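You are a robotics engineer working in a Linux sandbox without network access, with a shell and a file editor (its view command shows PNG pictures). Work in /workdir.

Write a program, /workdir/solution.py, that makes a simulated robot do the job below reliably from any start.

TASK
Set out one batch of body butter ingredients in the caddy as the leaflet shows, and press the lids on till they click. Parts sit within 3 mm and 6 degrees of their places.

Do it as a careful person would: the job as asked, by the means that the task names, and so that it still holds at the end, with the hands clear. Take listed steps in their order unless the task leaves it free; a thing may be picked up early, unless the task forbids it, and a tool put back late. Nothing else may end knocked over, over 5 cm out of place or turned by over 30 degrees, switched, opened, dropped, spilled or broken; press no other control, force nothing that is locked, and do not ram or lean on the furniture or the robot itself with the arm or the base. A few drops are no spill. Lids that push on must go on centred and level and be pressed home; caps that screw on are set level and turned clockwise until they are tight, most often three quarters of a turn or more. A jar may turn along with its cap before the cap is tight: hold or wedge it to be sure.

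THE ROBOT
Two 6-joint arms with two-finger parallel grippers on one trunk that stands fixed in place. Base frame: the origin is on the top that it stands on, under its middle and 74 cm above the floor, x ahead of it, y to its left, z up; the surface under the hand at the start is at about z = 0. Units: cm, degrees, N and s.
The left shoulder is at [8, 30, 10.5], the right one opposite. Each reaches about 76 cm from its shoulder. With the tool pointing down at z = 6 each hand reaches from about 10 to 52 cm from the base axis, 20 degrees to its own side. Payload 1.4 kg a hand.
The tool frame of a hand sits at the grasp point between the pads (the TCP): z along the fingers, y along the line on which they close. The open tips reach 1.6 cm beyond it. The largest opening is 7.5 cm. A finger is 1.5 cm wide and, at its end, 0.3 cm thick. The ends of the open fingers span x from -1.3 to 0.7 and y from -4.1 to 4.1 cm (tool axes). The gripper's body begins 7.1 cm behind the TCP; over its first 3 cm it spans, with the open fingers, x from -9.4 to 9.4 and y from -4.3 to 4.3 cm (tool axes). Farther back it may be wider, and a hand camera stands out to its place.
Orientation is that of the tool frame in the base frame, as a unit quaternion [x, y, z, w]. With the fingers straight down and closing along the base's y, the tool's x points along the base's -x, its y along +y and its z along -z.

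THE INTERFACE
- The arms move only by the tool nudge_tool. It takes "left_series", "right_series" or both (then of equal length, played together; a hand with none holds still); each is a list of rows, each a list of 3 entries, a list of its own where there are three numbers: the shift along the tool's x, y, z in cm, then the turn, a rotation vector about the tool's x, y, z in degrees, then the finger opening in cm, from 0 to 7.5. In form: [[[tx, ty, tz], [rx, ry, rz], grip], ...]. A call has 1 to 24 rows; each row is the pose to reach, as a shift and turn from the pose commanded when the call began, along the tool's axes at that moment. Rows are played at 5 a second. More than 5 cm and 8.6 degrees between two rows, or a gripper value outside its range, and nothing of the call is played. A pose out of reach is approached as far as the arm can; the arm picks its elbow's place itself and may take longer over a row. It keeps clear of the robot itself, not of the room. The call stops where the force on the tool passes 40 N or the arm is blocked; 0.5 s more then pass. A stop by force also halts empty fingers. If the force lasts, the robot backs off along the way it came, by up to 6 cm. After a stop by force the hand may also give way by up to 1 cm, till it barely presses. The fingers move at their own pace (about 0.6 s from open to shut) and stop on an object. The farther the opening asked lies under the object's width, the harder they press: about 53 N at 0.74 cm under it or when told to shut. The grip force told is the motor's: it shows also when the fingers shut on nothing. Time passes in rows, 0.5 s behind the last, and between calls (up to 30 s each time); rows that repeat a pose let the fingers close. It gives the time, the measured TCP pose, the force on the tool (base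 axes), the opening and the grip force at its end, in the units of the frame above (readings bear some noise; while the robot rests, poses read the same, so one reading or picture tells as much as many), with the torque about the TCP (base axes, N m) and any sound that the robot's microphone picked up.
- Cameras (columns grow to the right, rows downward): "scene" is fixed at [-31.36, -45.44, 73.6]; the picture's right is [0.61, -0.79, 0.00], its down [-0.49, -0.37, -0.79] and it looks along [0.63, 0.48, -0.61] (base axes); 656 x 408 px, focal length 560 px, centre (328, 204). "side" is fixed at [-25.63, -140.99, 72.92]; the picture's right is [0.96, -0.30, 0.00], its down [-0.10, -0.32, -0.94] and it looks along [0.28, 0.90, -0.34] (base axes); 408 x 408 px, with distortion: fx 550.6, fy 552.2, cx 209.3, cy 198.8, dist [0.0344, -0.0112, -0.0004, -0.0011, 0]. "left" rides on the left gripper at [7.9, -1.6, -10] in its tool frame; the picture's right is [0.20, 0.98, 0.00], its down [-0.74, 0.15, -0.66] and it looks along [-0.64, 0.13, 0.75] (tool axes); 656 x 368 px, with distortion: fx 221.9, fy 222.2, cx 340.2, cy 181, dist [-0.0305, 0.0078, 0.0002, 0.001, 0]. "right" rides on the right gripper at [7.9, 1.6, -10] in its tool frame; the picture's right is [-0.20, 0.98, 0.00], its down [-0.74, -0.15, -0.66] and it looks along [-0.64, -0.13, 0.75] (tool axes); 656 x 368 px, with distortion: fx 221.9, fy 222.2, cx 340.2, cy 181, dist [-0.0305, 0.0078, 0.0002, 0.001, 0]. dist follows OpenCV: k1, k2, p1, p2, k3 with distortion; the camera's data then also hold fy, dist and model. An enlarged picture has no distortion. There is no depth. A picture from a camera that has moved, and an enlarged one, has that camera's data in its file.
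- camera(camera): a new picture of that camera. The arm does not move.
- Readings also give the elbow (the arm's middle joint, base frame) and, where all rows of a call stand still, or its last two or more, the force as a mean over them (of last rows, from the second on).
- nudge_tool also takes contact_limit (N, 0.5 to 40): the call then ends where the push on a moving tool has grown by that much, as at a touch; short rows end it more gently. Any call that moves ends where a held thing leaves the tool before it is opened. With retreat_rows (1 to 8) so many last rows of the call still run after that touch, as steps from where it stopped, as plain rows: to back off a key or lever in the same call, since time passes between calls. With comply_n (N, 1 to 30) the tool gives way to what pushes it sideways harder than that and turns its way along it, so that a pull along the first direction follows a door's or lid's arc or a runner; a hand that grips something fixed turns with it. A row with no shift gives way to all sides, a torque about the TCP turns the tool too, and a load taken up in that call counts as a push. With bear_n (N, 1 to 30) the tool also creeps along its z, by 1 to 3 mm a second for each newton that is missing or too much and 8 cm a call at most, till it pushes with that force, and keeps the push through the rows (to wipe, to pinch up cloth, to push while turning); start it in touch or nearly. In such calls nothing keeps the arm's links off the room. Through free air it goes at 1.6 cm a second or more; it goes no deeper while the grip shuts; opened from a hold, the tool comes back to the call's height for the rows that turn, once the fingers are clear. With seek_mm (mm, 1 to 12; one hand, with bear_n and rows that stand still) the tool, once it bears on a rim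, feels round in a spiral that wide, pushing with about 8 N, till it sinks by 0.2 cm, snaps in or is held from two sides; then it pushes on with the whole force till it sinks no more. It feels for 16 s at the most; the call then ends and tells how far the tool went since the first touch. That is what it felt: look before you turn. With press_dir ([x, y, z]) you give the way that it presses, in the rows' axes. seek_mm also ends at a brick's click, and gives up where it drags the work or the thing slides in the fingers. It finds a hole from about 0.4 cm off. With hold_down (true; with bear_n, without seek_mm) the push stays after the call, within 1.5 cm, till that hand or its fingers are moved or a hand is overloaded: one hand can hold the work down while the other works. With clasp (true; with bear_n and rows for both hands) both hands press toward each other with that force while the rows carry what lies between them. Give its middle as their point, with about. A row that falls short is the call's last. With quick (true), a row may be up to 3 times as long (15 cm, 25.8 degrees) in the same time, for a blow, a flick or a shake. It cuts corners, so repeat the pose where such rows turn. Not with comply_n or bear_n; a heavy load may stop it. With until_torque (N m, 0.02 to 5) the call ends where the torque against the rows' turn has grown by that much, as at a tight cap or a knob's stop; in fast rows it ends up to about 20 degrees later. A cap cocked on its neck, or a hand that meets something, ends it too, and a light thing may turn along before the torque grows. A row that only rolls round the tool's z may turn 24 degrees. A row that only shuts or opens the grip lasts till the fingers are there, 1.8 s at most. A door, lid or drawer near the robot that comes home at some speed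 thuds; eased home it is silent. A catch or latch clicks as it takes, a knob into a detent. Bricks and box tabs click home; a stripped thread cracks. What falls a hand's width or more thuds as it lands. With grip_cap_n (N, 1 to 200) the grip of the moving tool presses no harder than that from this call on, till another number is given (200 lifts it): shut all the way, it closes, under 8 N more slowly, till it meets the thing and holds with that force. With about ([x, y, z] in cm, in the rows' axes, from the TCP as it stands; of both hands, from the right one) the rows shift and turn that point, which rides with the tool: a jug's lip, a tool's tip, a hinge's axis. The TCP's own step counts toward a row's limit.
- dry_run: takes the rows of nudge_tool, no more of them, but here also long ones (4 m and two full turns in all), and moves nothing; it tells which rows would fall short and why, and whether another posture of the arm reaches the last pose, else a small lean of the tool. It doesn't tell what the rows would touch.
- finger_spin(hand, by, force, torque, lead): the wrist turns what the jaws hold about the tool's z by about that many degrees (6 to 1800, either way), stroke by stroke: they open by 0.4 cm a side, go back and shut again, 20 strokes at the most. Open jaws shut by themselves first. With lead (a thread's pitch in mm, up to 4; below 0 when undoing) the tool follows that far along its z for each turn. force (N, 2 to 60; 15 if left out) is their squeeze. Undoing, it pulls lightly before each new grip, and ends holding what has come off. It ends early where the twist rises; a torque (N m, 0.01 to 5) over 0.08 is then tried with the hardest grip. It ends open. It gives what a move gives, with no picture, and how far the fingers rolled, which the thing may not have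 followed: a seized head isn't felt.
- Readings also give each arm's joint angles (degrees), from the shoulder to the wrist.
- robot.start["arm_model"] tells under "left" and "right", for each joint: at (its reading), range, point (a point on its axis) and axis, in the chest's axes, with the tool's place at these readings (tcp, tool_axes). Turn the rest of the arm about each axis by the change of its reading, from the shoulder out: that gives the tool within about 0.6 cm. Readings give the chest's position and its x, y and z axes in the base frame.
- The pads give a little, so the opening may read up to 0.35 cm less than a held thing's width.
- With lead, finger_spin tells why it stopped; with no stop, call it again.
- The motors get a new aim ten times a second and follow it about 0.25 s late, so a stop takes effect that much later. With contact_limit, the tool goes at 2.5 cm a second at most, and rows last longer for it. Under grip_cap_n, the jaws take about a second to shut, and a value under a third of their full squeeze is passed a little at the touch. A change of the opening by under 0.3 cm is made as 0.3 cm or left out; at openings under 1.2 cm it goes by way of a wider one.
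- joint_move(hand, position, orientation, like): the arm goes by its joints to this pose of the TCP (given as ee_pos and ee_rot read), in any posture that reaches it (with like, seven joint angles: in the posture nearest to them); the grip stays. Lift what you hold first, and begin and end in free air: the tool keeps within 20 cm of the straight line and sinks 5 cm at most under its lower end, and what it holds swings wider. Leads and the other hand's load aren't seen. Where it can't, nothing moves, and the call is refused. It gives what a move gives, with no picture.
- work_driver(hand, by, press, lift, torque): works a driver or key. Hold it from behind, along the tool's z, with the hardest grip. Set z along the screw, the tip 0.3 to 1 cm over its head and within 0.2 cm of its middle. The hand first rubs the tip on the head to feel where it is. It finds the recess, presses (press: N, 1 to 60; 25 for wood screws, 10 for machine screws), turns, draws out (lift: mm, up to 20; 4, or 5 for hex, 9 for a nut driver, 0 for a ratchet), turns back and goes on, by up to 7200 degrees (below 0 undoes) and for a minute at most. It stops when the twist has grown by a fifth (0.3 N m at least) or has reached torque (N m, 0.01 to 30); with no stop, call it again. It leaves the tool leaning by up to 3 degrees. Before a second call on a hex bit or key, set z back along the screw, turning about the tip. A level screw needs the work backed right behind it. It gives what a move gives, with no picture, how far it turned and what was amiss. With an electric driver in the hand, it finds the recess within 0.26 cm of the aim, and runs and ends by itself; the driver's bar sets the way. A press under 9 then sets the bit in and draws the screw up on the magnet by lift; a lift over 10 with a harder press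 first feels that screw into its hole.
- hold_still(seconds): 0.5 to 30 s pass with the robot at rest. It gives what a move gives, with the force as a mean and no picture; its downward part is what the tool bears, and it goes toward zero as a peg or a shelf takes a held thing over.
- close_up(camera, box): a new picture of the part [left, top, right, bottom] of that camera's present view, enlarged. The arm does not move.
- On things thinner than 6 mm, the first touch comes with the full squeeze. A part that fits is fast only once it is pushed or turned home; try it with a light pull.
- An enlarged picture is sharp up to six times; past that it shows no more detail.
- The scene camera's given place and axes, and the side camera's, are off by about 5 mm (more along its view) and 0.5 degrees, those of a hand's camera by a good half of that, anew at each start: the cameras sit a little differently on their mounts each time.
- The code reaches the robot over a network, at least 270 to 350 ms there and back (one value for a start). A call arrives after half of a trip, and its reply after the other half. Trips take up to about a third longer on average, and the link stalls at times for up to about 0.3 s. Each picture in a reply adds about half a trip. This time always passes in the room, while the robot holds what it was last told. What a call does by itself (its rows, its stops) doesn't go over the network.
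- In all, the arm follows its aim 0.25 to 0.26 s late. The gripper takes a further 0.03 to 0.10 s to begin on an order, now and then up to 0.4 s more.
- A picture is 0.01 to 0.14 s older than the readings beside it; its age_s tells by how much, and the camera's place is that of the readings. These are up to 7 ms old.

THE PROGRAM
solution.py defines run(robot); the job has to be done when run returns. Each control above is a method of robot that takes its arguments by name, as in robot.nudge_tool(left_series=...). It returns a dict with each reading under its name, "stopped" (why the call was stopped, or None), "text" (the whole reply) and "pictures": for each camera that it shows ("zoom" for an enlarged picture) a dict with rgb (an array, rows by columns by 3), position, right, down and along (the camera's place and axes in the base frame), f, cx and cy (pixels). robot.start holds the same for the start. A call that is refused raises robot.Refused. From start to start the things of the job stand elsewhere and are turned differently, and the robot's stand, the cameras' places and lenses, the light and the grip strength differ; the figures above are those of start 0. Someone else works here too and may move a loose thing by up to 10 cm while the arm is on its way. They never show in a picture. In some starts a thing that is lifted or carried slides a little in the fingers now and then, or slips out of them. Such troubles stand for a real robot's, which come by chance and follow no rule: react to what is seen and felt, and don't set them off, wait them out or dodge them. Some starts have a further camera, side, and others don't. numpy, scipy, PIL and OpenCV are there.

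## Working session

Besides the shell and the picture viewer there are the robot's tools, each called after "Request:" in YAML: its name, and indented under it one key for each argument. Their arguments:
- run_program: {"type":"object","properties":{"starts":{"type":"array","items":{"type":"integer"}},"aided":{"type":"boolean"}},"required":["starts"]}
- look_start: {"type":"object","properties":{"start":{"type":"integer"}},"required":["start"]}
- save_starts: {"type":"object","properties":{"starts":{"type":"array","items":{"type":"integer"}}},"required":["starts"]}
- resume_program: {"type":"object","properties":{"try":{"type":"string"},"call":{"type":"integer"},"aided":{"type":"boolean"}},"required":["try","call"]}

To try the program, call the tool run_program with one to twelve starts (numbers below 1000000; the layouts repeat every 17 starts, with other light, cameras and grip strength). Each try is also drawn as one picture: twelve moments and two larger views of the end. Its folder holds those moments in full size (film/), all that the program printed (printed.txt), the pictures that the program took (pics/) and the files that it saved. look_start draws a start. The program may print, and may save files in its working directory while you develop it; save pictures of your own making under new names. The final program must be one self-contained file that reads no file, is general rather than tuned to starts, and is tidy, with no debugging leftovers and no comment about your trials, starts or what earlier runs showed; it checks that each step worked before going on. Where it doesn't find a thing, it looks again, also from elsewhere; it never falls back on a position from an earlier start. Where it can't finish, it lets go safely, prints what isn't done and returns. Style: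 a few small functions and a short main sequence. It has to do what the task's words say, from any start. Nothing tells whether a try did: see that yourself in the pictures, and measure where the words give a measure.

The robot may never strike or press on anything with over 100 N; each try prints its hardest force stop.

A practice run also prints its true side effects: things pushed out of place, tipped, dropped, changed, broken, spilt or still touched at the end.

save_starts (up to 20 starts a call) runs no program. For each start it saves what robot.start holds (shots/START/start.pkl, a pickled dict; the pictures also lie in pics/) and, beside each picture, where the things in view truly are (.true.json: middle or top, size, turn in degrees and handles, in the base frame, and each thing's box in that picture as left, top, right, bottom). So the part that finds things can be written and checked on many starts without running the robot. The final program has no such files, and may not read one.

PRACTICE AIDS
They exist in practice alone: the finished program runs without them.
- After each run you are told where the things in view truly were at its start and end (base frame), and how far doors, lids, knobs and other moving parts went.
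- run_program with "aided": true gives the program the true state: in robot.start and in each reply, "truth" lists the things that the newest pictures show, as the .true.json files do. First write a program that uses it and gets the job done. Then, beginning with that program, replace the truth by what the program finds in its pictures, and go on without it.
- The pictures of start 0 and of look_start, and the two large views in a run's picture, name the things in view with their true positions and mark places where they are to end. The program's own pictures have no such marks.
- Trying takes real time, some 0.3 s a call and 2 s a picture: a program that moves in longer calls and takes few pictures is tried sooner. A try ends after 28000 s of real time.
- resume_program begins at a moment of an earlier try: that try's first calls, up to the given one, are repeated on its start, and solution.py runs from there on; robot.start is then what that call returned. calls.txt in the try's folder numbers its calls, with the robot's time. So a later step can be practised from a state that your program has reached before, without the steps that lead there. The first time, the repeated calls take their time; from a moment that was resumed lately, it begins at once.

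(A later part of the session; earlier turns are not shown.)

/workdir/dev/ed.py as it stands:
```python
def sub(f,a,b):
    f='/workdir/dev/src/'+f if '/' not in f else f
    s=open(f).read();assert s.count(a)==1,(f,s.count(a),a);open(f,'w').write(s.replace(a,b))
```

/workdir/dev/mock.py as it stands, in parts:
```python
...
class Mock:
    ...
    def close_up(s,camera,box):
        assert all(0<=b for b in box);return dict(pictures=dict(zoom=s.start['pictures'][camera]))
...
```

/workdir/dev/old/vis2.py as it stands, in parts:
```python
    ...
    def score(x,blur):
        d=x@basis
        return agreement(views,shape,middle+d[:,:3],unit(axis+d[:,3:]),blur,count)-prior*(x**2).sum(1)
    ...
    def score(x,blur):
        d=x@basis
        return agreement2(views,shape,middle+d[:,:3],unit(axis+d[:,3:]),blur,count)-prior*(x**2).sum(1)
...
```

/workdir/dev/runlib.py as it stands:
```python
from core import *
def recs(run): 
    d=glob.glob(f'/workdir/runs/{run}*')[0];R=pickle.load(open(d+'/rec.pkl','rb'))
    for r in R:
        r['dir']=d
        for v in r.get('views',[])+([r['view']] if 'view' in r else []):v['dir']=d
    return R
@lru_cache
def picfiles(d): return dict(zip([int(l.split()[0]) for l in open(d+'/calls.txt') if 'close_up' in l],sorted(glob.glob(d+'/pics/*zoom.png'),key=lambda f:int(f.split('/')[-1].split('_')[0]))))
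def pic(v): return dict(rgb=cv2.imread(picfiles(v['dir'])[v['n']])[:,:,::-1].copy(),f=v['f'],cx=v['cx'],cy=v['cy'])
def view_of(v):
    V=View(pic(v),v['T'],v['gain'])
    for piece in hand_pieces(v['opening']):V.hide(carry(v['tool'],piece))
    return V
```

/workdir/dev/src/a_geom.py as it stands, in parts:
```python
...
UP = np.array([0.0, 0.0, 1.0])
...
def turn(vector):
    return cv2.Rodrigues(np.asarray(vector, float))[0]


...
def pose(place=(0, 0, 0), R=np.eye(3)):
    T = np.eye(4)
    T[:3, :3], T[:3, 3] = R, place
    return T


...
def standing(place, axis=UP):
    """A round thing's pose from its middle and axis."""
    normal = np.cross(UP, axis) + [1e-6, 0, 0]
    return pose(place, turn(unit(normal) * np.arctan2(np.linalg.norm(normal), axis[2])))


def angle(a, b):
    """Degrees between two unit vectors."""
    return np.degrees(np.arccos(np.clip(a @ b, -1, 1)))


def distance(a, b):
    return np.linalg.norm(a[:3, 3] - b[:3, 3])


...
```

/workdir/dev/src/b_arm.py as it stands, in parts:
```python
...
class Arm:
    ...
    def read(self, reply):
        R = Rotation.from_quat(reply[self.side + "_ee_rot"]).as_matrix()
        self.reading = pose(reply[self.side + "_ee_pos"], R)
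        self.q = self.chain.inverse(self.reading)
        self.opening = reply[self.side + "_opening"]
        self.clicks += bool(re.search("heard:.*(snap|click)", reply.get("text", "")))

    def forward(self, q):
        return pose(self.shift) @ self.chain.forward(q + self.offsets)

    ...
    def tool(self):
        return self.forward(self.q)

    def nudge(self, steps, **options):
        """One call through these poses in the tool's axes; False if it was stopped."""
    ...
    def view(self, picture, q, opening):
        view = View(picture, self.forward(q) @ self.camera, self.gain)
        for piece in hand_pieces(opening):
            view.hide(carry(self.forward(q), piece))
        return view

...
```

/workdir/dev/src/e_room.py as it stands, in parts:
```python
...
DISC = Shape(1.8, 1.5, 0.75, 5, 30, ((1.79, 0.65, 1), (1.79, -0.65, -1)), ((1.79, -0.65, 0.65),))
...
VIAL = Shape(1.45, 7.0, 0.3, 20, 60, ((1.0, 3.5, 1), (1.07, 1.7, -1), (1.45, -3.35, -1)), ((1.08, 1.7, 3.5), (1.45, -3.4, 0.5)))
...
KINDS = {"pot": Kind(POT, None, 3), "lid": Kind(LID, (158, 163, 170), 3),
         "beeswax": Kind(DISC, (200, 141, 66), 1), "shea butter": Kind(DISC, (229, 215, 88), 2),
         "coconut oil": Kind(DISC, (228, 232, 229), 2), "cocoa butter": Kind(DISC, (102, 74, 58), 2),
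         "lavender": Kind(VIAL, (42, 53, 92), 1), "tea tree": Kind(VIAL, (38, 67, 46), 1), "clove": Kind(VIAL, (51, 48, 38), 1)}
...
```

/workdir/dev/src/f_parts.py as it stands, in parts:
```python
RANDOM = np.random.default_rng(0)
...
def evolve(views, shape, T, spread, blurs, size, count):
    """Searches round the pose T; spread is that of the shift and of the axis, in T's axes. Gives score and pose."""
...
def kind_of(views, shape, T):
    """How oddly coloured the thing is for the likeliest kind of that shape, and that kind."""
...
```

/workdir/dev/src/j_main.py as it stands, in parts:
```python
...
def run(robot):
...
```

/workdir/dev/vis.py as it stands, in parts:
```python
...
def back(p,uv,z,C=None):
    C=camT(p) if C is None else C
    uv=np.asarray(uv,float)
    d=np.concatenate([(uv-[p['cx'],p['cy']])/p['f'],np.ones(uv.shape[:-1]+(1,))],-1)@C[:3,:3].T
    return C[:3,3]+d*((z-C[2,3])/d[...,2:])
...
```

View /workdir/v/a.png

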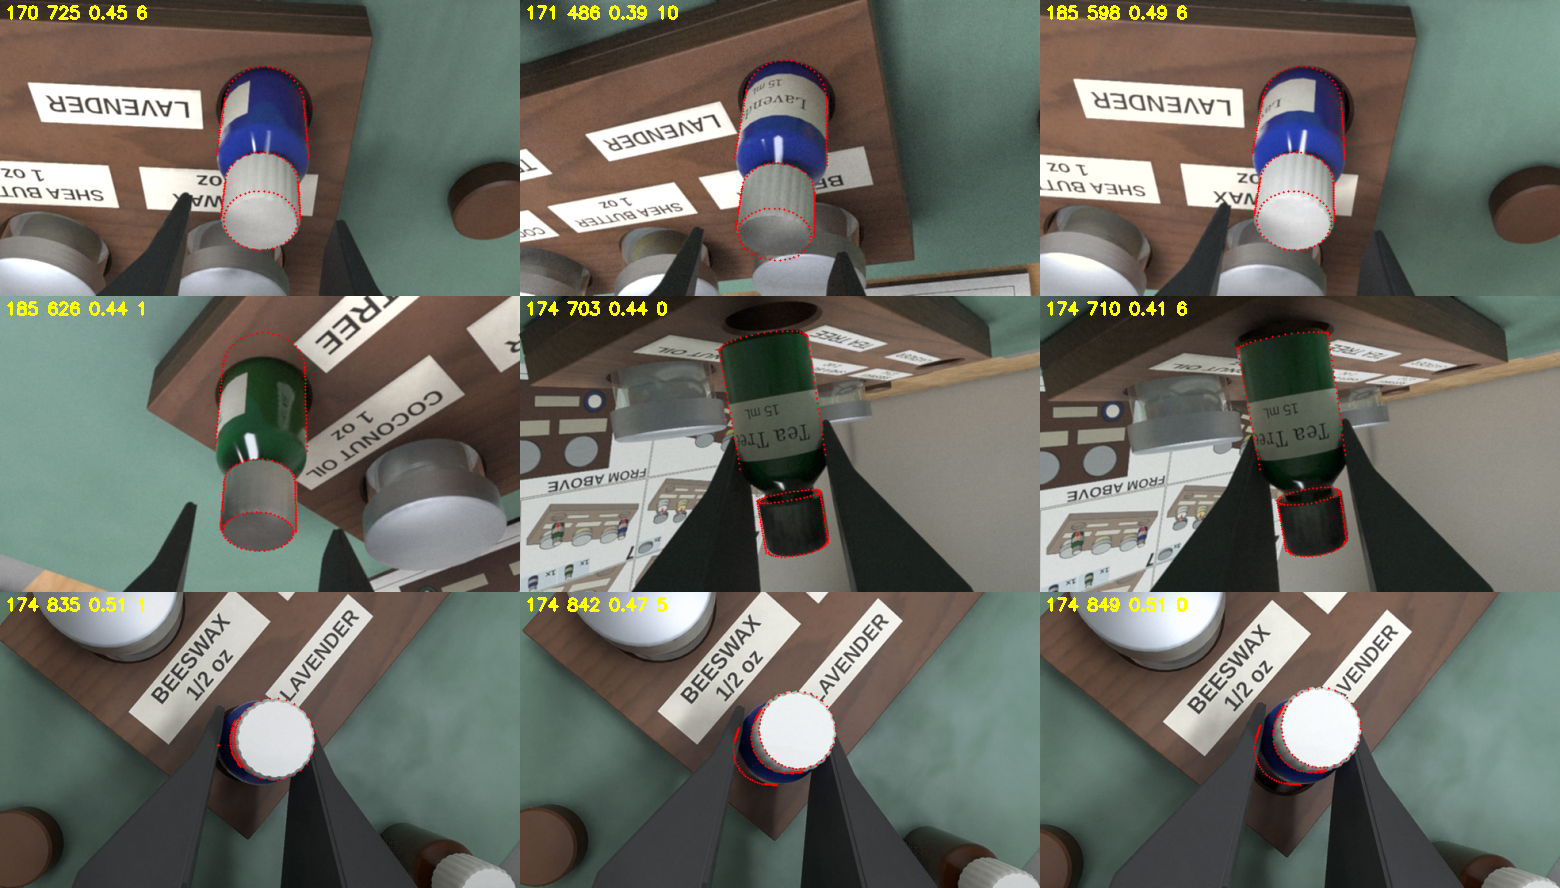

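```bash
cd /workdir/runs; grep -h "  ! " 01[2-8]_*/log.txt | grep -v bear_n | sed -E 's/^\[[0-9]+ [0-9]+s\] +! //; s/\[-?[0-9.]+, -?[0-9.]+, -?[0-9.]+\].*//; s/[0-9.]+/N/g' | cut -c1-200 | sort | uniq -c | sort -rn | head -30; grep -l "thud" 01*/log.txt; grep -h "TROUBLE" 01[2-8]_*/log.txt | sed -E 's/^\[[0-9]+ [0-9]+s\] //' | sort | uniq -c | sort -rn
```

```text
     14 nudge_tool {'contact_limit': N} stopped: stopped in row N (left hand): touch [] 
      7 nudge_tool {} stopped:  ['left hand out of reach, approached as far as the arm can: row N (row N: joint N at its end (N is at the shoulder); short by N cm and N degrees)'] 
      6 nudge_tool {} stopped:  ['left hand out of reach, approached as far as the arm can: row N (row N: the arm would meet the other arm; short by N cm and N degrees)'] 
      6 nudge_tool {'contact_limit': N} stopped:  ["left hand out of reach, approached as far as the arm can: row N (row N: the arm would meet the robot's body; short by N cm and N degrees)"] 
      4 nudge_tool {'contact_limit': N} stopped: stopped in row N (left hand): the force on the tool changed by as much as was asked; the commanded pose now lies on the row's line, as far along as the tool go
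      2 nudge_tool {} stopped:  ['right hand out of reach, approached as far as the arm can: row N (row N: joint N at its end (N is at the shoulder); short by N cm and N degrees)'] 
      2 nudge_tool {'contact_limit': N} stopped:  ["right hand out of reach, approached as far as the arm can: row N (row N: the arm would meet the robot's body; short by N cm and N degrees)"] 
      1 nudge_tool {} stopped: stopped in row N (right hand): the held thing left the tool; the commanded pose is now the measured one [] 
      1 nudge_tool {} stopped: stopped in row N (right hand): the held thing left the tool; the commanded pose is now the measured one ['heard: thud'] 
      1 nudge_tool {} stopped: stopped in row N (left hand): the held thing left the tool; the commanded pose is now the measured one [] 
      1 nudge_tool {'contact_limit': N} stopped: stopped in row N (right hand): touch [] 
      1 nudge_tool {'contact_limit': N} stopped: stopped in row N (left hand): touch ['heard: snap'] 
      1 nudge_tool {'contact_limit': N} stopped:  ['heard: snap'] 
016_start138/log.txt
     11 TROUBLE there is no room for the hand
      7 TROUBLE the caddy is not where it was
      6 TROUBLE something is in the way
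      4 TROUBLE the hand was stopped as it rose
      4 TROUBLE no lid is in reach
      3 TROUBLE the shea butter did not come along
      3 TROUBLE the pot is not where it was
      3 TROUBLE the pot did not come along
      3 TROUBLE the arm was stopped on its way
      3 TROUBLE no shea butter is in reach
      1 TROUBLE the fingers do not get round the pot
      1 TROUBLE the fingers do not get round the coconut oil
```

```bash
cd /workdir/runs; grep -B6 -A8 "left the tool" 01[2-8]_*/log.txt | cut -c1-260 | sed 's/_start/ /; s/.log.txt//' ; ls -d 01[2-8]_* | wc -l; grep -h "sight/see_load" 01[2-8]_*/log.txt | awk '{print}' | python3 -c "
import sys,re
for l in sys.stdin:
    m=re.search(r'moved \[(.*?)\] (\d+)deg',l)
    v=[float(x) for x in m.group(1).split()];d=sum(x*x for x in v)**.5
    if d>.35 or int(m.group(2))>8: print(l.strip()[:170])
" | head -40
```

```text
016 137-[256 412s] survey caddy [35.66 -1.01] coconut oil 0.58 [15.5 18.5  1.4] 20; tea tree 0.53 [25.4  0.   4.6] 1; cocoa butter 0.52 [36.6 19.   1.8] 3; shea butter 0.48 [41.3 20.2  1.8] 1; clove 0.46 [21.7  7.4  4.6] 1; cocoa butter 0.45 [43.9
016 137-[256 412s] PLAN shea butter [41.32 20.24  1.77] left lean 20 cost 1.2 -> [0.   3.6  1.35]
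016 137-[258 425s]    sight/pick shea butter 0.84 [41.44 20.12  1.64] moved [ 0.13 -0.12 -0.13] 1deg err [ 0.04 -0.08 -0.16] tilt 0/0
016 137-[260 430s]   lower done [41.18 20.11  5.79] open 5.3 0.07879596664166032
016 137-[261 430s]    sight/pick shea butter 0.84 [41.41 20.08  1.66] moved [-0.03 -0.04 -0.1 ] 0deg err [ 0.01 -0.12 -0.14] tilt 0/0
016 137-[262 433s]   lower done [41.05 20.17  2.94] open 5.3 0.23168212281669817
016 137:[266 440s]   ! nudge_tool {} stopped: stopped in row 4 (left hand): the held thing left the tool; the commanded pose is now the measured one [] [-0.9, 0.3, -0.5] [41.34, 20.12, 7.32] 2.2
016 137-[266 440s] TROUBLE the shea butter did not come along
016 137-[268 443s]   let_go done [41.46 20.16 10.95] open 4.62 
016 137-[305 515s] survey caddy [35.74 -1.02] coconut oil 0.62 [15.5 18.5  1.4] 23; clove 0.62 [21.7  7.4  4.6] 0; tea tree 0.60 [25.5 -0.   4.6] 0; lid 0.47 [ 24.6 -31.4   1.7] 1; cocoa butter 0.46 [44.2 26.6  1.8] 2; cocoa butter 0.45 [36.8 19.1
016 137-[305 515s] PLAN shea butter [41.36 20.4   1.85] left lean 30 cost 3.4 -> [0.   3.6  1.35]
016 137-[307 529s]    sight/pick shea butter 0.82 [41.48 20.32  1.7 ] moved [ 0.12 -0.08 -0.15] 3deg err [ 0.18 -0.08 -0.1 ] tilt 1/0
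016 137-[309 535s]   lower done [41.15 20.29  5.8 ] open 5.15 0.17543908066413555
016 137-[310 535s]    sight/pick shea butter 0.77 [41.49 20.38  1.67] moved [ 0.02  0.06 -0.1 ] 0deg err [ 0.19 -0.02 -0.13] tilt 1/0
016 137-[311 537s]   lower done [41.01 20.38  2.9 ] open 5.15 0.1959657649176862
--
016 138-[38 91s]    sight/pick pot 0.70 [ 42.53 -20.32   2.95] moved [-0.14  0.3  -0.02] 1deg err [-0.07  0.18  0.05] tilt 0/0
016 138-[40 96s]   lower done [ 42.31 -20.16   7.37] open 6.19 0.1688074482464706
016 138-[41 96s]    sight/pick pot 0.71 [ 42.53 -20.22   2.97] moved [-0.    0.11  0.01] 0deg err [-0.07  0.28  0.07] tilt 0/0
016 138-[42 99s]   lower done [ 42.2  -20.26   4.92] open 6.19 0.17998855018953505
016 138-[45 103s]    sight/see_load pot 0.49 [ 42.61 -20.08   6.64] moved [ 0.06 -0.   -0.03] 0deg err [-0.09  0.32  0.04] tilt 1/1
016 138-[45 103s]   pick done [ 42.25 -20.1    8.61] open 4.46 
016 138:[46 105s]   ! nudge_tool {} stopped: stopped in row 5 (right hand): the held thing left the tool; the commanded pose is now the measured one ['heard: thud'] [-0.4, 0.9, -0.4] [40.41, -15.25, 15.84] 2.92
016 138-[46 105s] TROUBLE the arm was stopped on its way
016 138-[48 108s]   ! nudge_tool {} stopped:  ['right hand out of reach, approached as far as the arm can: row 2 (row 2: joint 4 at its end (1 is at the shoulder); short by 0.8 cm and 0.0 degrees)'] [-1.3, -1.1, -1.5] [40.41, -15.22, 17.69] 5.62
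016 138-[48 108s]   let_go done [ 40.29 -14.75  18.02] open 5.62 
016 138-[85 185s] survey caddy [35.46 -0.97] shea butter 0.60 [30.4 28.   1.8] 3; beeswax 0.55 [28.5 20.6  1.8] 3; cocoa butter 0.53 [36.6 19.   1.8] 1; lid 0.53 [ 26.4 -34.    1.8] 3; cocoa butter 0.50 [44.  26.5  1.8] 3; coconut oil 0.49 [36.6 2
016 138-[85 185s] PLAN pot [ 33.5  -20.46   2.93] right lean 10 cost 0.9 -> [8.2 3.6 0.6]
016 138-[87 199s]    sight/pick pot 0.72 [ 33.5  -20.35   2.97] moved [0.   0.12 0.03] 1deg err [-0.1   0.15  0.07] tilt 0/0
016 138-[89 204s]   lower done [ 33.52 -20.3    7.56] open 6.3 0.2902523991136965
016 138-[90 204s]    sight/pick pot 0.72 [ 33.58 -20.31   2.91] moved [ 0.08  0.03 -0.05] 0deg err [-0.02  0.19  0.01] tilt 1/0
--
016 139-[259 486s] survey caddy [36.78  1.33] shea butter 0.55 [ 27.1 -22.1   1.9] 6; cocoa butter 0.48 [44.3 26.4  1.8] 2; cocoa butter 0.48 [36.6 19.   1.8] 2; lid 0.45 [ 35.4 -29.4   1.7] 1; lid 0.44 [ 44.5 -27.7   1.7] 1; lid 0.44 [ 17.4 -21.9
016 139-[259 486s] PLAN shea butter [ 27.13 -22.07   1.93] right lean 20 cost 1.1 -> [-0.    3.55 -0.15]
016 139-[261 499s]    sight/pick shea butter 0.81 [ 27.29 -21.99   1.71] moved [ 0.16  0.08 -0.22] 6deg err [-0.01  0.01 -0.09] tilt 0/0
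016 139-[263 505s]   lower done [ 26.98 -22.08   5.7 ] open 5.12 0.12941992569846084
016 139-[264 505s]    sight/pick beeswax 0.78 [ 27.37 -22.03   1.7 ] moved [ 0.08 -0.04 -0.06] 0deg err [ -6.23 -15.23  -1.7 ] tilt 0/0
016 139-[265 508s]   lower done [ 26.99 -22.03   3.1 ] open 5.12 0.11945391830242856
016 139:[267 514s]   ! nudge_tool {} stopped: stopped in row 3 (right hand): the held thing left the tool; the commanded pose is now the measured one [] [0.1, 1.0, -0.4] [27.12, -21.89, 7.02] 0.0
016 139-[267 514s] TROUBLE the shea butter did not come along
016 139-[269 517s]   let_go done [ 27.08 -21.91  11.27] open 4.59 
016 139-[306 590s] survey caddy [36.74  1.34] shea butter 0.53 [ 27.3 -22.1   1.8] 2; cocoa butter 0.51 [44.2 26.5  1.8] 1; cocoa butter 0.50 [36.6 19.   1.8] 0; coconut oil 0.46 [18.6 21.8  1.8] 1; shea butter 0.45 [30.  32.6  1.6] 30; lid 0.45 [
016 139-[306 590s] END real 590s cpu 59s
21
[302 478s]    sight/see_load lid 0.53 [39.2  27.02  6.53] moved [-0.08  0.04  0.1 ] 12deg err [-0.1  -0.18  0.03] tilt 14/14
[367 565s]    sight/see_load lid 0.50 [39.2  18.84  7.05] moved [-0.01  0.05  0.02] 10deg err [ 0.   -0.06 -0.15] tilt 10/11
[383 582s]    sight/see_load lid 0.50 [39.24 18.72  6.83] moved [-0.04  0.05  0.03] 12deg err [ 0.04 -0.18 -0.07] tilt 12/13
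[371 630s]    sight/see_load coconut oil 0.35 [15.2  17.59  5.87] moved [ 0.39 -0.29  0.36] 4deg err [ 0.2  -0.01  0.97] tilt 24/22
[374 636s]    sight/see_load coconut oil 0.44 [ 35.93 -11.13  14.88] moved [ 0.42  0.21 -0.22] 4deg err [ 0.23 -0.13  0.08] tilt 4/2
[198 400s]    sight/see_load cocoa butter 0.45 [43.78 62.73  5.23] moved [-0.16 -0.6   0.4 ] 1deg err [-0.32  6.23  3.43] tilt 23/0
[222 358s]    sight/see_load coconut oil 0.37 [ 7.9  15.25  5.63] moved [ 0.06 -0.37  0.3 ] 3deg err [-0.4  -0.15  1.03] tilt 2/0
[225 362s]    sight/see_load coconut oil 0.54 [ 35.77 -11.45  12.77] moved [ 0.27  0.14 -0.19] 3deg err [-0.03  0.05 -0.03] tilt 3/2
[251 418s]    sight/see_load coconut oil 0.70 [35.24 -2.2  12.59] moved [ 0.12 -0.08 -0.35] 1deg err [ 0.24 -0.1   0.09] tilt 1/5
[708 1281s]    sight/see_load lavender 0.55 [18.67  5.7   8.96] moved [ 0.14 -0.19 -0.3 ] 2deg err [ 0.17 -0.2  -0.04] tilt 1/1
[82 157s]    sight/see_load pot 0.45 [36.74  3.99 13.43] moved [-0.01 -0.09 -0.42] 2deg err [-0.16  0.19  0.13] tilt 2/1
[282 483s]    sight/see_load coconut oil 0.34 [14.84 17.79  6.  ] moved [ 0.41 -0.32  0.29] 3deg err [-0.16 -0.11  0.9 ] tilt 23/22
[286 489s]    sight/see_load coconut oil 0.52 [ 35.98 -11.65  12.74] moved [ 0.35  0.16 -0.21] 4deg err [0.08 0.05 0.04] tilt 4/3
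[528 886s]    sight/see_load lavender 0.54 [31.76  8.73  9.91] moved [ 0.22 -0.09 -0.54] 9deg err [ 0.26 -0.07 -0.09] tilt 2/2
[827 1550s]    sight/see_load lavender 0.47 [27.11  8.49  6.91] moved [-0.51  0.5  -0.11] 3deg err [-0.79  0.49  0.31] tilt 89/90
[842 1576s]    sight/see_load clove 0.47 [31.88 38.48  7.47] moved [-0.    0.07 -0.43] 6deg err [10.28  0.98  2.97] tilt 5/0
[49 104s]    sight/see_load pot 0.50 [10.67 -8.2   5.64] moved [ 0.04 -0.05 -0.4 ] 1deg err [ 0.17 -0.1   0.14] tilt 1/0
```

```bash
cd /workdir/dev; cp -r src old/src_018; cat ed.py; cat > e1.py <<'E'
from ed import sub
sub('b_arm','''        return went_on and np.abs(last - self.q).max() < 0.06''','''        return went_on and distance(self.chain.forward(last), self.reading) < 1.5''')
sub('b_arm','''        """Pushes along the fingers with that force for a few seconds, and draws back."""
        self.nudge([pose()] * 16, bear_n=force)
        self.nudge([pose(-back * UP) for back in (1, 2, 3, 4, 5, 5)])
''','''        """Pushes along the fingers with that force for a few seconds, and draws back till the soft joints have let off."""
        height = self.tool[2, 3]
        self.nudge([pose()] * 16, bear_n=force)
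        for _ in range(5):
            self.nudge([pose(-back * UP) for back in (0.7, 1.4, 2, 2)])
            if self.tool[2, 3] > height + 1:
                break
''')
sub('b_arm','''        reply = self.robot.close_up(camera=self.side, box=[int(b) for b in box])
        if self.side + "_ee_pos" in reply:
            self.read(reply)
        return reply["pictures"]["zoom"], self.q, self.opening''','''        return self.robot.close_up(camera=self.side, box=[int(b) for b in box])["pictures"]["zoom"], self.q, self.opening''')
sub('f_parts','''def evolve(views, shape, T, spread, blurs, size, count):
    """Searches round the pose T; spread is that of the shift and of the axis, in T's axes. Gives score and pose."""
    tries = np.vstack([np.zeros(5), RANDOM.normal(size=(4 * size, 5))])
''','''def evolve(views, shape, T, spread, blurs, size, count, trust=0.0):
    """Searches round the pose T and gives score and pose.

    spread: how far the middle and the axis may be off, in T's axes; trust: how much better a pose far from T must score.
    """
    tries = RANDOM.normal(size=(4 * size, 5)) * np.resize([1, 1, 1, 0.3], (4 * size, 1))
''')
sub('f_parts','''        order = np.argsort(0.004 * (tries ** 2).sum(1) - scores)[:size // 4]''','''        costs = (tries ** 2 * (0.004 + trust / (tries ** 2 + 0.3))).sum(1) - scores
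        order = np.argsort(costs)[:size // 4]''')
sub('f_parts','''    return scores[order[0]], T @ standing(shifts[order[0]], axes[order[0]])


def locate(view, shape, T, spread):
    """Score and pose of a thing in an enlarged view."""
    return max((evolve([view], shape, T, spread, np.geomspace(0.3, 0.025, 22), 120, 14) for _ in range(4)), key=lambda found: found[0])
''','''    return Match(costs[order[0]], scores[order[0]], T @ standing(shifts[order[0]], axes[order[0]]))


def locate(view, shape, T, spread, trust):
    """The best match of a thing in an enlarged view."""
    return min((evolve([view], shape, T, spread, np.geomspace(0.3, 0.025, 22), 120, 14, trust) for _ in range(4)), key=cost_of)
''')
sub('f_parts','''            score, T = evolve(near''','''            _, score, T = evolve(near''')
sub('f_parts','''CHANCE = 0.15  # the share of an outline that meets edges where there is no such thing
''','''CHANCE = 0.15  # the share of an outline that meets edges where there is no such thing
Match = namedtuple("Match", "cost score T")
cost_of = attrgetter("cost")
''')
sub('g_plan','''cost_of = attrgetter("cost")
''','')
sub('f_parts','Searches round the pose T and gives score and pose.','The best match round the pose T.')
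E
python e1.py; cat > t9.py <<'E'
from runlib import *
import sys
def worker(run):
    L=[]
    for r in recs(run):
        if r['what']=='see_seated' and r['spread'][3]>0.05:
            V=view_of(r['view']);sh=KINDS[r['kind']].shape;out=[]
            for sp,tr in [((0.3,0.3,0.3,0.12,0.12),.05),((0.3,0.3,0.3,0.12,0.12),.1),((0.3,0.3,0.15,0.12,0.12),.1)]:
                _,s,T=locate(V,sh,r['T0'],sp,tr);out.append((s,distance(T,r['T0']),angle(T[:3,2],r['T0'][:3,2])))
            if max(o[2] for o in out)>3 or max(o[1] for o in out)>.4 or min(o[0] for o in out)<.45:
                L.append(f"{run[-3:]} {r['view']['n']} {r['kind']:12s} old {r['score']:.2f} d {distance(r['T'],r['T0']):.2f} a {angle(r['T'][:3,2],r['T0'][:3,2]):4.1f} |"+' | '.join("%.2f d %.2f a %4.1f"%o for o in out))
    return L
from multiprocessing import Pool
with Pool(2) as p:
    for L in p.map(worker,sys.argv[1:]): print('\n'.join(L))
E
time python t9.py 018_start170 018_start171 018_start174 018_start185
```

```text
def sub(f,a,b):
    f='/workdir/dev/src/'+f if '/' not in f else f
    s=open(f).read();assert s.count(a)==1,(f,s.count(a),a);open(f,'w').write(s.replace(a,b))Traceback (most recent call last):
  File "/workdir/dev/e1.py", line 2, in <module>
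    sub('b_arm','''        return went_on and np.abs(last - self.q).max() < 0.06''','''        return went_on and distance(self.chain.forward(last), self.reading) < 1.5''')
    ~~~^^^^^^^^^^^^^^^^^^^^^^^^^^^^^^^^^^^^^^^^^^^^^^^^^^^^^^^^^^^^^^^^^^^^^^^^^^^^^^^^^^^^^^^^^^^^^^^^^^^^^^^^^^^^^^^^^^^^^^^^^^^^^^^^^^^^^^^^^^^^^^^^^^^^^^^^^^^^^^^^^^^^^
  File "/workdir/dev/ed.py", line 3, in sub
    s=open(f).read();assert s.count(a)==1,(f,s.count(a),a);open(f,'w').write(s.replace(a,b))
      ~~~~^^^
FileNotFoundError: [Errno 2] No such file or directory: '/workdir/dev/src/b_arm'
multiprocessing.pool.RemoteTraceback: 
"""
Traceback (most recent call last):
  File "/workdir/dev/t9.py", line 9, in worker
    _,s,T=locate(V,sh,r['T0'],sp,tr);out.append((s,distance(T,r['T0']),angle(T[:3,2],r['T0'][:3,2])))
          ~~~~~~^^^^^^^^^^^^^^^^^^^^
TypeError: locate() takes 4 positional arguments but 5 were given
"""

The above exception was the direct cause of the following exception:

Traceback (most recent call last):
  File "/workdir/dev/t9.py", line 15, in <module>
    for L in p.map(worker,sys.argv[1:]): print('\n'.join(L))
             ~~~~~^^^^^^^^^^^^^^^^^^^^^
TypeError: locate() takes 4 positional arguments but 5 were given

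real	0m0.549s
user	0m0.517s
sys	0m0.094s
```

```bash
cd /workdir/dev; cat > ed.py <<'E'
def sub(f,a,b):
    f='/workdir/dev/src/'+f if '/' not in f else f
    f=f if f.endswith('.py') else f+'.py'
    s=open(f).read();assert s.count(a)==1,(f,s.count(a),a);open(f,'w').write(s.replace(a,b))
E
python e1.py;  time python t9.py 018_start170 018_start171 018_start174 018_start185
```

```text
170 261 shea butter  old 0.47 d 0.57 a 20.3 |0.50 d 0.10 a  3.3 | 0.49 d 0.10 a  3.2 | 0.48 d 0.10 a  3.1
170 725 lavender     old 0.45 d 0.28 a  6.5 |0.44 d 0.16 a  6.0 | 0.42 d 0.11 a  5.8 | 0.37 d 0.11 a  1.0
170 761 tea tree     old 0.46 d 0.30 a  5.3 |0.44 d 0.17 a  4.2 | 0.39 d 0.12 a  0.4 | 0.38 d 0.11 a  0.2
171 354 lid          old 0.74 d 0.68 a 17.1 |0.25 d 0.39 a 13.1 | 0.52 d 0.63 a 16.5 | 0.42 d 0.71 a 15.5
171 486 lavender     old 0.39 d 0.43 a  9.8 |0.37 d 0.14 a  0.8 | 0.35 d 0.10 a  0.9 | 0.33 d 0.07 a  1.7
171 515 tea tree     old 0.38 d 0.21 a  6.2 |0.36 d 0.11 a  0.3 | 0.36 d 0.10 a  0.3 | 0.36 d 0.11 a  0.3
171 552 lavender     old 0.41 d 0.30 a  6.4 |0.38 d 0.09 a  0.4 | 0.38 d 0.09 a  0.3 | 0.38 d 0.08 a  0.3
174 435 coconut oil  old 0.59 d 0.42 a  2.0 |0.54 d 0.12 a  3.1 | 0.54 d 0.16 a  1.7 | 0.53 d 0.16 a  0.7
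174 799 tea tree     old 0.43 d 0.21 a  0.7 |0.43 d 0.17 a  0.7 | 0.42 d 0.14 a  0.6 | 0.42 d 0.15 a  0.7
174 908 lavender     old 0.62 d 0.44 a  1.8 |0.62 d 0.42 a  1.8 | 0.50 d 0.07 a  1.7 | 0.48 d 0.05 a  1.7
185 598 lavender     old 0.49 d 0.27 a  6.4 |0.48 d 0.23 a  6.2 | 0.40 d 0.15 a  0.5 | 0.37 d 0.12 a  0.5
185 626 tea tree     old 0.44 d 0.24 a  0.4 |0.39 d 0.12 a  0.0 | 0.37 d 0.11 a  0.6 | 0.34 d 0.09 a  1.0
real	0m10.729s
user	0m19.293s
sys	0m0.419s
```

```bash
cd /workdir/dev; cp old/src_018/f_parts.py old/src_018/g_plan.py src/; cat > e1.py <<'E'
from ed import sub
sub('f_parts','''def locate(view, shape, T, spread):
    """Score and pose of a thing in an enlarged view."""
    return max((evolve([view], shape, T, spread, np.geomspace(0.3, 0.025, 22), 120, 14) for _ in range(4)), key=lambda found: found[0])
''','''def locate(view, shape, T, spread, trust):
    """Score and pose of a thing in an enlarged view. A pose well away from T must score better by trust."""
    spreads = [np.minimum(spread, [0.1, 0.1, 0.1, 0.02, 0.02])] + 4 * [spread]
    near, *far = (evolve([view], shape, T, some, np.geomspace(0.3, 0.025, 22), 120, 14) for some in spreads)
    return max(near, *far, key=lambda found: found[0] + trust * (found is near))
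''')
E
python e1.py; cat > t9.py <<'E'
from runlib import *
import sys
def worker(run):
    L=[]
    for r in recs(run):
        if r['what']=='see_seated':
            V=view_of(r['view']);sh=KINDS[r['kind']].shape;out=[];sp=(0.3,0.3,0.3,0.12,0.12)
            tests=[(r['kind'],r['T0'],'pos')] if r['spread'][3]>0.05 else []
            if r['kind']=='pot' and r['spread'][3]>0.05: tests+=[('beeswax',pose(-0.7*UP)@r['T0'],'NEG'),('lid',pose(1.7*UP)@r['T0'],'NEG')]
            if sh is DISC and r['T0'][2,3]<4.2: tests+=[(r['kind'],pose(1.5*UP)@r['T0'],'NEG')]
            if sh is DISC and r['T0'][2,3]>4.2: tests+=[('lid',pose(0.9*UP)@r['T0'],'NEG')]
            for kind,T0,tag in tests:
                sh=KINDS[kind].shape
                s,T=locate(V,sh,T0,sp,0.1);o=(s,distance(T,T0),angle(T[:3,2],T0[:3,2]));k=kind_of([V],sh,T)
                ok=s>.3 and o[1]<.5 and o[2]<6
                if (tag=='pos' and (o[2]>3 or o[1]>.35 or s<.45 or k[1]!=kind)) or (tag=='NEG' and s>.25):
                    L.append(f"{run[-3:]} {r['view']['n']} {tag} {kind:12s} "+"%.2f d %.2f a %4.1f"%o+f" {k[0]:.1f} {k[1]} {ok}")
    return L
from multiprocessing import Pool
with Pool(2) as p:
    for L in p.map(worker,sys.argv[1:]): print('\n'.join(L))
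E
time python t9.py 018_start170 018_start171 018_start174 018_start185
```

```text
170 66 NEG beeswax      0.35 d 0.75 a  8.5 1.9 coconut oil False
170 66 NEG lid          0.30 d 0.46 a  8.1 2.4 lid False
170 101 NEG beeswax      0.37 d 0.46 a 16.0 2.2 coconut oil False
170 101 NEG lid          0.38 d 1.38 a  2.5 2.8 lid False
170 169 NEG beeswax      0.37 d 0.55 a 16.7 2.3 coconut oil False
170 169 NEG lid          0.53 d 1.96 a  0.5 2.7 lid False
170 199 NEG beeswax      0.69 d 1.58 a  0.5 1.0 beeswax False
170 229 NEG shea butter  0.52 d 0.96 a  4.5 0.6 shea butter False
170 261 NEG lid          0.40 d 0.83 a 16.4 8.1 lid False
170 313 NEG lid          0.57 d 0.86 a 20.8 7.8 lid False
170 362 NEG lid          0.60 d 0.89 a 22.6 7.7 lid False
170 374 NEG lid          0.59 d 1.00 a 18.4 7.6 lid False
170 424 NEG lid          0.63 d 0.94 a 22.7 7.7 lid False
170 436 pos shea butter  0.68 d 0.25 a 20.6 0.3 shea butter False
170 436 NEG lid          0.63 d 1.02 a 24.9 7.5 lid False
170 485 NEG lid          0.53 d 0.84 a 20.9 7.7 lid False
170 522 NEG coconut oil  0.41 d 0.27 a  7.2 0.1 coconut oil False
170 568 NEG lid          0.42 d 0.91 a 14.7 1.8 lid False
170 725 pos lavender     0.40 d 0.15 a  3.3 2.0 lavender True
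170 761 pos tea tree     0.42 d 0.21 a  3.0 2.5 tea tree True
171 68 NEG beeswax      0.36 d 0.36 a 16.9 2.2 coconut oil False
171 68 NEG lid          0.55 d 2.01 a  0.2 2.4 lid False
171 96 NEG beeswax      0.34 d 0.46 a 18.9 1.6 coconut oil False
171 96 NEG lid          0.59 d 1.96 a  0.0 2.4 lid False
171 125 NEG beeswax      0.43 d 0.12 a 11.2 2.5 coconut oil False
171 125 NEG lid          0.42 d 0.44 a  1.1 1.4 lid True
171 155 NEG beeswax      0.39 d 0.13 a  0.8 1.5 beeswax True
171 185 NEG shea butter  0.37 d 0.12 a  1.4 1.0 shea butter True
171 221 NEG lid          0.32 d 0.78 a  4.8 7.9 lid False
171 266 NEG coconut oil  0.37 d 0.34 a  2.2 1.0 coconut oil True
171 300 NEG lid          0.54 d 1.99 a  0.8 1.1 lid False
171 354 pos lid          0.74 d 0.68 a 17.1 0.9 lid False
171 486 pos lavender     0.36 d 0.18 a  0.5 3.1 lavender True
171 515 pos tea tree     0.36 d 0.14 a  1.7 1.2 tea tree True
171 552 pos lavender     0.38 d 0.09 a  0.4 2.4 lavender True
174 65 NEG beeswax      0.40 d 1.03 a  7.0 1.9 coconut oil False
174 65 NEG lid          0.57 d 1.01 a 25.2 1.4 lid False
174 136 NEG beeswax      0.35 d 0.38 a 14.5 1.9 coconut oil False
174 136 NEG lid          0.53 d 2.01 a  0.2 2.1 lid False
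174 168 NEG beeswax      0.37 d 0.50 a 16.5 2.1 coconut oil False
174 168 NEG lid          0.60 d 2.04 a  0.4 2.4 lid False
174 300 NEG beeswax      0.71 d 1.47 a  1.1 1.1 beeswax False
174 337 NEG shea butter  0.72 d 1.52 a  1.4 0.5 shea butter False
174 369 NEG lid          0.43 d 0.83 a 19.2 7.9 lid False
174 406 NEG coconut oil  0.40 d 0.19 a  1.3 0.1 coconut oil True
174 435 pos coconut oil  0.57 d 0.35 a  2.2 0.1 coconut oil True
174 435 NEG lid          0.54 d 1.15 a 26.4 1.1 lid False
174 799 pos tea tree     0.43 d 0.17 a  0.8 0.9 tea tree True
174 908 pos lavender     0.59 d 0.33 a  1.8 3.2 clove True
185 80 NEG beeswax      0.38 d 0.83 a 13.4 3.1 coconut oil False
185 80 NEG lid          0.56 d 1.03 a 25.5 2.1 lid False
185 118 NEG beeswax      0.33 d 0.44 a 17.0 2.1 coconut oil False
185 118 NEG lid          0.58 d 1.93 a  0.3 2.4 lid False
185 150 NEG beeswax      0.35 d 0.36 a 15.3 2.5 coconut oil False
185 150 NEG lid          0.57 d 2.14 a  0.4 2.7 lid False
185 188 NEG beeswax      0.48 d 0.81 a 15.0 0.9 beeswax False
185 224 NEG shea butter  0.51 d 1.02 a 14.3 0.5 shea butter False
185 261 NEG lid          0.47 d 1.98 a  1.6 8.0 lid False
185 299 NEG coconut oil  0.36 d 0.10 a  0.6 1.2 coconut oil True
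185 394 NEG lid          0.39 d 1.25 a  3.9 0.7 lid False
185 598 pos lavender     0.43 d 0.19 a  0.4 1.8 lavender True
185 626 pos tea tree     0.40 d 0.18 a  0.6 1.1 clove True
real	0m8.434s
user	0m14.111s
sys	0m0.471s
```

```bash
cd /workdir/dev; cat > t9.py <<'E'
from runlib import *
import sys,collections
def worker(run):
    L=[]
    for r in recs(run):
        if r['what']=='see_seated':
            V=view_of(r['view']);sh=KINDS[r['kind']].shape;out=[];sp=(0.3,0.3,0.3,0.12,0.12)
            tests=[(r['kind'],r['T0'],'pos')] if r['spread'][3]>0.05 else []
            if r['kind']=='pot' and r['spread'][3]>0.05: tests+=[('beeswax',pose(-0.7*UP)@r['T0'],'NEG'),('lid',pose(1.7*UP)@r['T0'],'NEG')]
            if sh is DISC and r['T0'][2,3]<4.2: tests+=[(r['kind'],pose(1.5*UP)@r['T0'],'NEG')]
            if sh is DISC and r['T0'][2,3]>4.2: tests+=[('lid',pose(0.9*UP)@r['T0'],'NEG')]
            for kind,T0,tag in tests:
                sh=KINDS[kind].shape
                s,T=locate(V,sh._replace(rings=sh.rings[:-1]),T0,sp,0.1);o=(s,distance(T,T0),angle(T[:3,2],T0[:3,2]));k=kind_of([V],sh,T)
                L.append((tag,kind if sh not in(DISC,VIAL) else 'disc' if sh is DISC else 'vial',run[-3:],r['view']['n'],*o))
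    return L
from multiprocessing import Pool
with Pool(2) as p: A=sum(p.map(worker,sys.argv[1:]),[])
for key in sorted({a[:2] for a in A}):
    B=[a for a in A if a[:2]==key]
    if key[0]=='pos': print(key,len(B),'score',np.percentile([b[4] for b in B],[0,10,50]),'d',np.percentile([b[5] for b in B],[50,90,100]),'a',np.percentile([b[6] for b in B],[50,90,100]),[b[2:4] for b in B if b[6]>5 or b[5]>.5])
    else: print(key,len(B),[(b[2:4],round(b[4],2)) for b in B if b[5]<.6 and b[6]<7 and b[4]>.25])
E
time python t9.py 018_start170 018_start171 018_start174 018_start185
```

```text
('NEG', 'disc') 24 [(('171', 185), np.float64(0.42))]
('NEG', 'lid') 26 [(('170', 66), np.float64(0.31))]
('pos', 'disc') 26 score [0.59 0.62 0.74] d [0.14 0.25 0.29] a [0.94 2.84 3.24] []
('pos', 'lid') 24 score [0.55 0.7  0.86] d [0.15 0.2  0.69] a [ 0.45  0.73 17.57] [('171', 354)]
('pos', 'pot') 12 score [0.62 0.62 0.66] d [0.13 0.16 0.22] a [0.54 0.95 1.31] []
('pos', 'vial') 9 score [0.44 0.44 0.53] d [0.2  0.26 0.27] a [0.52 0.81 0.81] []
real	0m7.637s
user	0m13.270s
sys	0m0.507s
```

```bash
cd /workdir/dev; cat > t10.py <<'E'
from runlib import *
import sys,collections
def worker(run):
    L=[];prev=None;key=None
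    for r in recs(run):
        if r['what']=='pick': prev=None
        if r['what']=='see_load':
            V=view_of(r['view']);sh=KINDS[r['kind']].shape;tool=r['view']['tool'];inv=np.linalg.inv(tool)
            P=inv@r['T0'] if prev is None else prev
            axis=P[:3,2];B=pose(P[:3,3]*[1,0,1],turn([0,np.arctan2(axis[0],axis[2]),0]))
            s,T=locate(V,sh,tool@B,r['spread'],0.08);N=inv@T
            O=inv@r['T']
            if sh is VIAL or distance(N,O)>.12 or angle(N[:3,2],O[:3,2])>2:
              L.append(f"{run[-3:]} {r['view']['n']} {r['kind']:11s} {'first' if prev is None else '     '} old {r['score']:.2f} {O[:3,3]} {np.degrees(np.arctan2(O[0,2],-O[2,2])):.1f} new {s:.2f} {N[:3,3]} {np.degrees(np.arctan2(N[0,2],-N[2,2])):.1f}")
            prev=N
    return L
from multiprocessing import Pool
with Pool(2) as p: print('\n'.join(sum(p.map(worker,sys.argv[1:]),[])))
E
time python t10.py 018_start170 018_start171 018_start174 018_start185
```

```text
170 554 coconut oil       old 0.50 [-0.16  0.04  1.71] -9.3 new 0.50 [-0.15  0.07  1.69] -9.4
170 708 lavender    first old 0.55 [-0.24  0.03  1.34] -10.7 new 0.48 [-0.13  0.02  1.16] -9.8
170 711 lavender          old 0.52 [-0.22  0.04  1.31] -10.5 new 0.51 [-0.2   0.04  1.29] -10.3
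170 715 lavender          old 0.55 [-0.19  0.04  1.29] -10.6 new 0.55 [-0.19  0.04  1.3 ] -10.7
170 737 tea tree    first old 0.50 [-0.15  0.03  1.26] -10.7 new 0.50 [-0.12  0.03  1.21] -10.5
170 740 tea tree          old 0.51 [-0.16  0.04  1.27] -10.6 new 0.50 [-0.16  0.04  1.28] -10.5
170 744 tea tree          old 0.53 [-0.12  0.03  1.23] -10.7 new 0.53 [-0.12  0.03  1.24] -10.7
170 751 tea tree          old 0.52 [-0.05  0.02  1.12] -10.1 new 0.51 [-0.14  0.02  1.27] -10.9
171 243 coconut oil       old 0.37 [0.01 0.01 1.64] -28.9 new 0.36 [ 0.09 -0.01  1.54] -29.2
171 282 coconut oil first old 0.34 [0.62 0.04 0.95] -32.5 new 0.31 [ 0.43 -0.03  1.31] -30.6
171 464 lavender    first old 0.56 [0.1  0.03 1.46] -21.1 new 0.56 [0.12 0.03 1.43] -20.9
171 467 lavender          old 0.53 [0.09 0.03 1.48] -21.1 new 0.52 [0.1  0.02 1.48] -21.4
171 471 lavender          old 0.57 [0.12 0.02 1.47] -21.4 new 0.56 [0.12 0.02 1.46] -21.5
171 476 lavender          old 0.57 [0.14 0.03 1.43] -21.1 new 0.57 [0.14 0.03 1.44] -21.1
171 498 tea tree    first old 0.53 [ 0.03 -0.02  1.53] -21.2 new 0.52 [ 0.04 -0.01  1.51] -21.1
171 501 tea tree          old 0.51 [-0.   -0.01  1.57] -21.4 new 0.50 [-0.   -0.02  1.57] -21.4
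171 505 tea tree          old 0.56 [ 0.09 -0.02  1.77] -19.8 new 0.55 [ 0.09 -0.02  1.78] -20.0
171 528 lavender    first old 0.54 [-0.01  0.03  1.69] -18.8 new 0.54 [-0.01  0.02  1.68] -18.9
171 531 lavender          old 0.52 [-0.02  0.03  1.69] -18.7 new 0.52 [-0.02  0.02  1.68] -18.8
171 535 lavender          old 0.50 [0.01 0.02 1.66] -18.9 new 0.50 [0.01 0.02 1.66] -18.9
171 542 lavender          old 0.51 [0.01 0.02 1.66] -18.9 new 0.50 [0.   0.03 1.66] -18.8
174 257 beeswax     first old 0.42 [0.46 0.06 1.6 ] -53.5 new 0.42 [0.51 0.07 1.39] -50.9
174 508 lid         first old 0.52 [0.02 0.03 1.47] -19.0 new 0.57 [0.11 0.04 1.33] -19.5
174 675 tea tree    first old 0.48 [-0.07  0.01  0.99] 89.5 new 0.48 [-0.08  0.01  1.01] 89.6
174 696 tea tree    first old 0.42 [0.41 0.02 0.86] -58.2 new 0.41 [0.4  0.02 0.89] -58.6
174 699 tea tree          old 0.43 [ 0.3  -0.06  1.09] -55.5 new 0.41 [ 0.32 -0.06  1.04] -56.3
174 703 tea tree          old 0.44 [ 0.28 -0.07  1.12] -55.4 new 0.41 [ 0.29 -0.06  1.09] -55.4
174 710 tea tree          old 0.41 [ 0.25 -0.04  1.11] -61.1 new 0.36 [ 0.16 -0.04  1.21] -56.9
174 717 tea tree          old 0.44 [ 0.28 -0.05  1.12] -54.6 new 0.44 [ 0.28 -0.05  1.12] -55.0
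174 724 tea tree          old 0.43 [ 0.26 -0.04  1.1 ] -61.8 new 0.43 [ 0.26 -0.04  1.09] -62.0
174 782 tea tree    first old 0.59 [-0.12  0.04  1.04] -21.1 new 0.59 [-0.11  0.04  1.03] -21.0
174 785 tea tree          old 0.57 [-0.1   0.04  1.01] -20.6 new 0.57 [-0.11  0.04  1.02] -20.7
174 789 tea tree          old 0.54 [-0.08  0.03  1.  ] -20.8 new 0.53 [-0.08  0.03  1.  ] -20.9
174 811 lavender    first old 0.51 [-0.36  0.02  0.91] 89.9 new 0.50 [-0.35  0.03  0.9 ] 89.6
174 827 lavender    first old 0.47 [ 0.3  -0.01  0.53] 38.6 new 0.50 [0.21 0.04 0.58] 39.1
174 831 lavender          old 0.51 [ 0.27 -0.    0.56] 38.7 new 0.52 [0.2  0.01 0.63] 39.1
174 835 lavender          old 0.51 [0.28 0.   0.59] 38.3 new 0.46 [0.15 0.01 0.73] 38.1
174 842 lavender          old 0.47 [-0.05 -0.02  0.88] 44.0 new 0.46 [0.29 0.   0.75] 38.7
174 849 lavender          old 0.51 [-0.05 -0.02  0.9 ] 43.9 new 0.52 [-0.06 -0.03  0.9 ] 44.1
174 859 lavender          old 0.52 [-0.04 -0.01  0.88] 44.1 new 0.51 [-0.05 -0.01  0.89] 44.1
174 863 lavender          old 0.48 [-0.1  -0.01  0.96] 44.1 new 0.47 [-0.1  -0.01  0.95] 44.1
174 870 lavender          old 0.49 [-0.07 -0.01  0.91] 44.1 new 0.48 [-0.09 -0.    0.95] 44.1
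174 880 lavender          old 0.52 [-0.03 -0.04  0.9 ] 44.5 new 0.52 [-0.05 -0.04  0.92] 44.5
174 884 lavender          old 0.50 [-0.   -0.04  0.86] 44.4 new 0.50 [-0.04 -0.03  0.91] 44.4
174 894 lavender          old 0.50 [-0.04 -0.04  0.9 ] 44.6 new 0.50 [-0.05 -0.04  0.91] 44.6
174 898 lavender          old 0.49 [-0.28 -0.02  1.08] 46.2 new 0.46 [-0.06 -0.03  0.91] 44.3
185 574 lavender    first old 0.55 [-0.08  0.05  1.29] -11.0 new 0.54 [-0.06  0.05  1.26] -10.8
185 577 lavender          old 0.46 [-0.05  0.05  1.26] -10.6 new 0.46 [-0.05  0.05  1.25] -10.5
185 581 lavender          old 0.54 [-0.02  0.05  1.24] -10.9 new 0.53 [-0.01  0.04  1.23] -10.7
185 588 lavender          old 0.55 [0.01 0.03 1.19] -10.6 new 0.55 [0.01 0.04 1.2 ] -10.7
185 609 tea tree    first old 0.55 [-0.08  0.04  1.34] -20.4 new 0.50 [-0.07  0.03  1.32] -20.4
185 612 tea tree          old 0.57 [-0.08  0.04  1.34] -20.5 new 0.57 [-0.07  0.04  1.33] -20.4
185 616 tea tree          old 0.50 [-0.05  0.04  1.33] -20.7 new 0.45 [-0.06  0.03  1.33] -21.0
real	0m13.900s
user	0m25.396s
sys	0m1.163s
```

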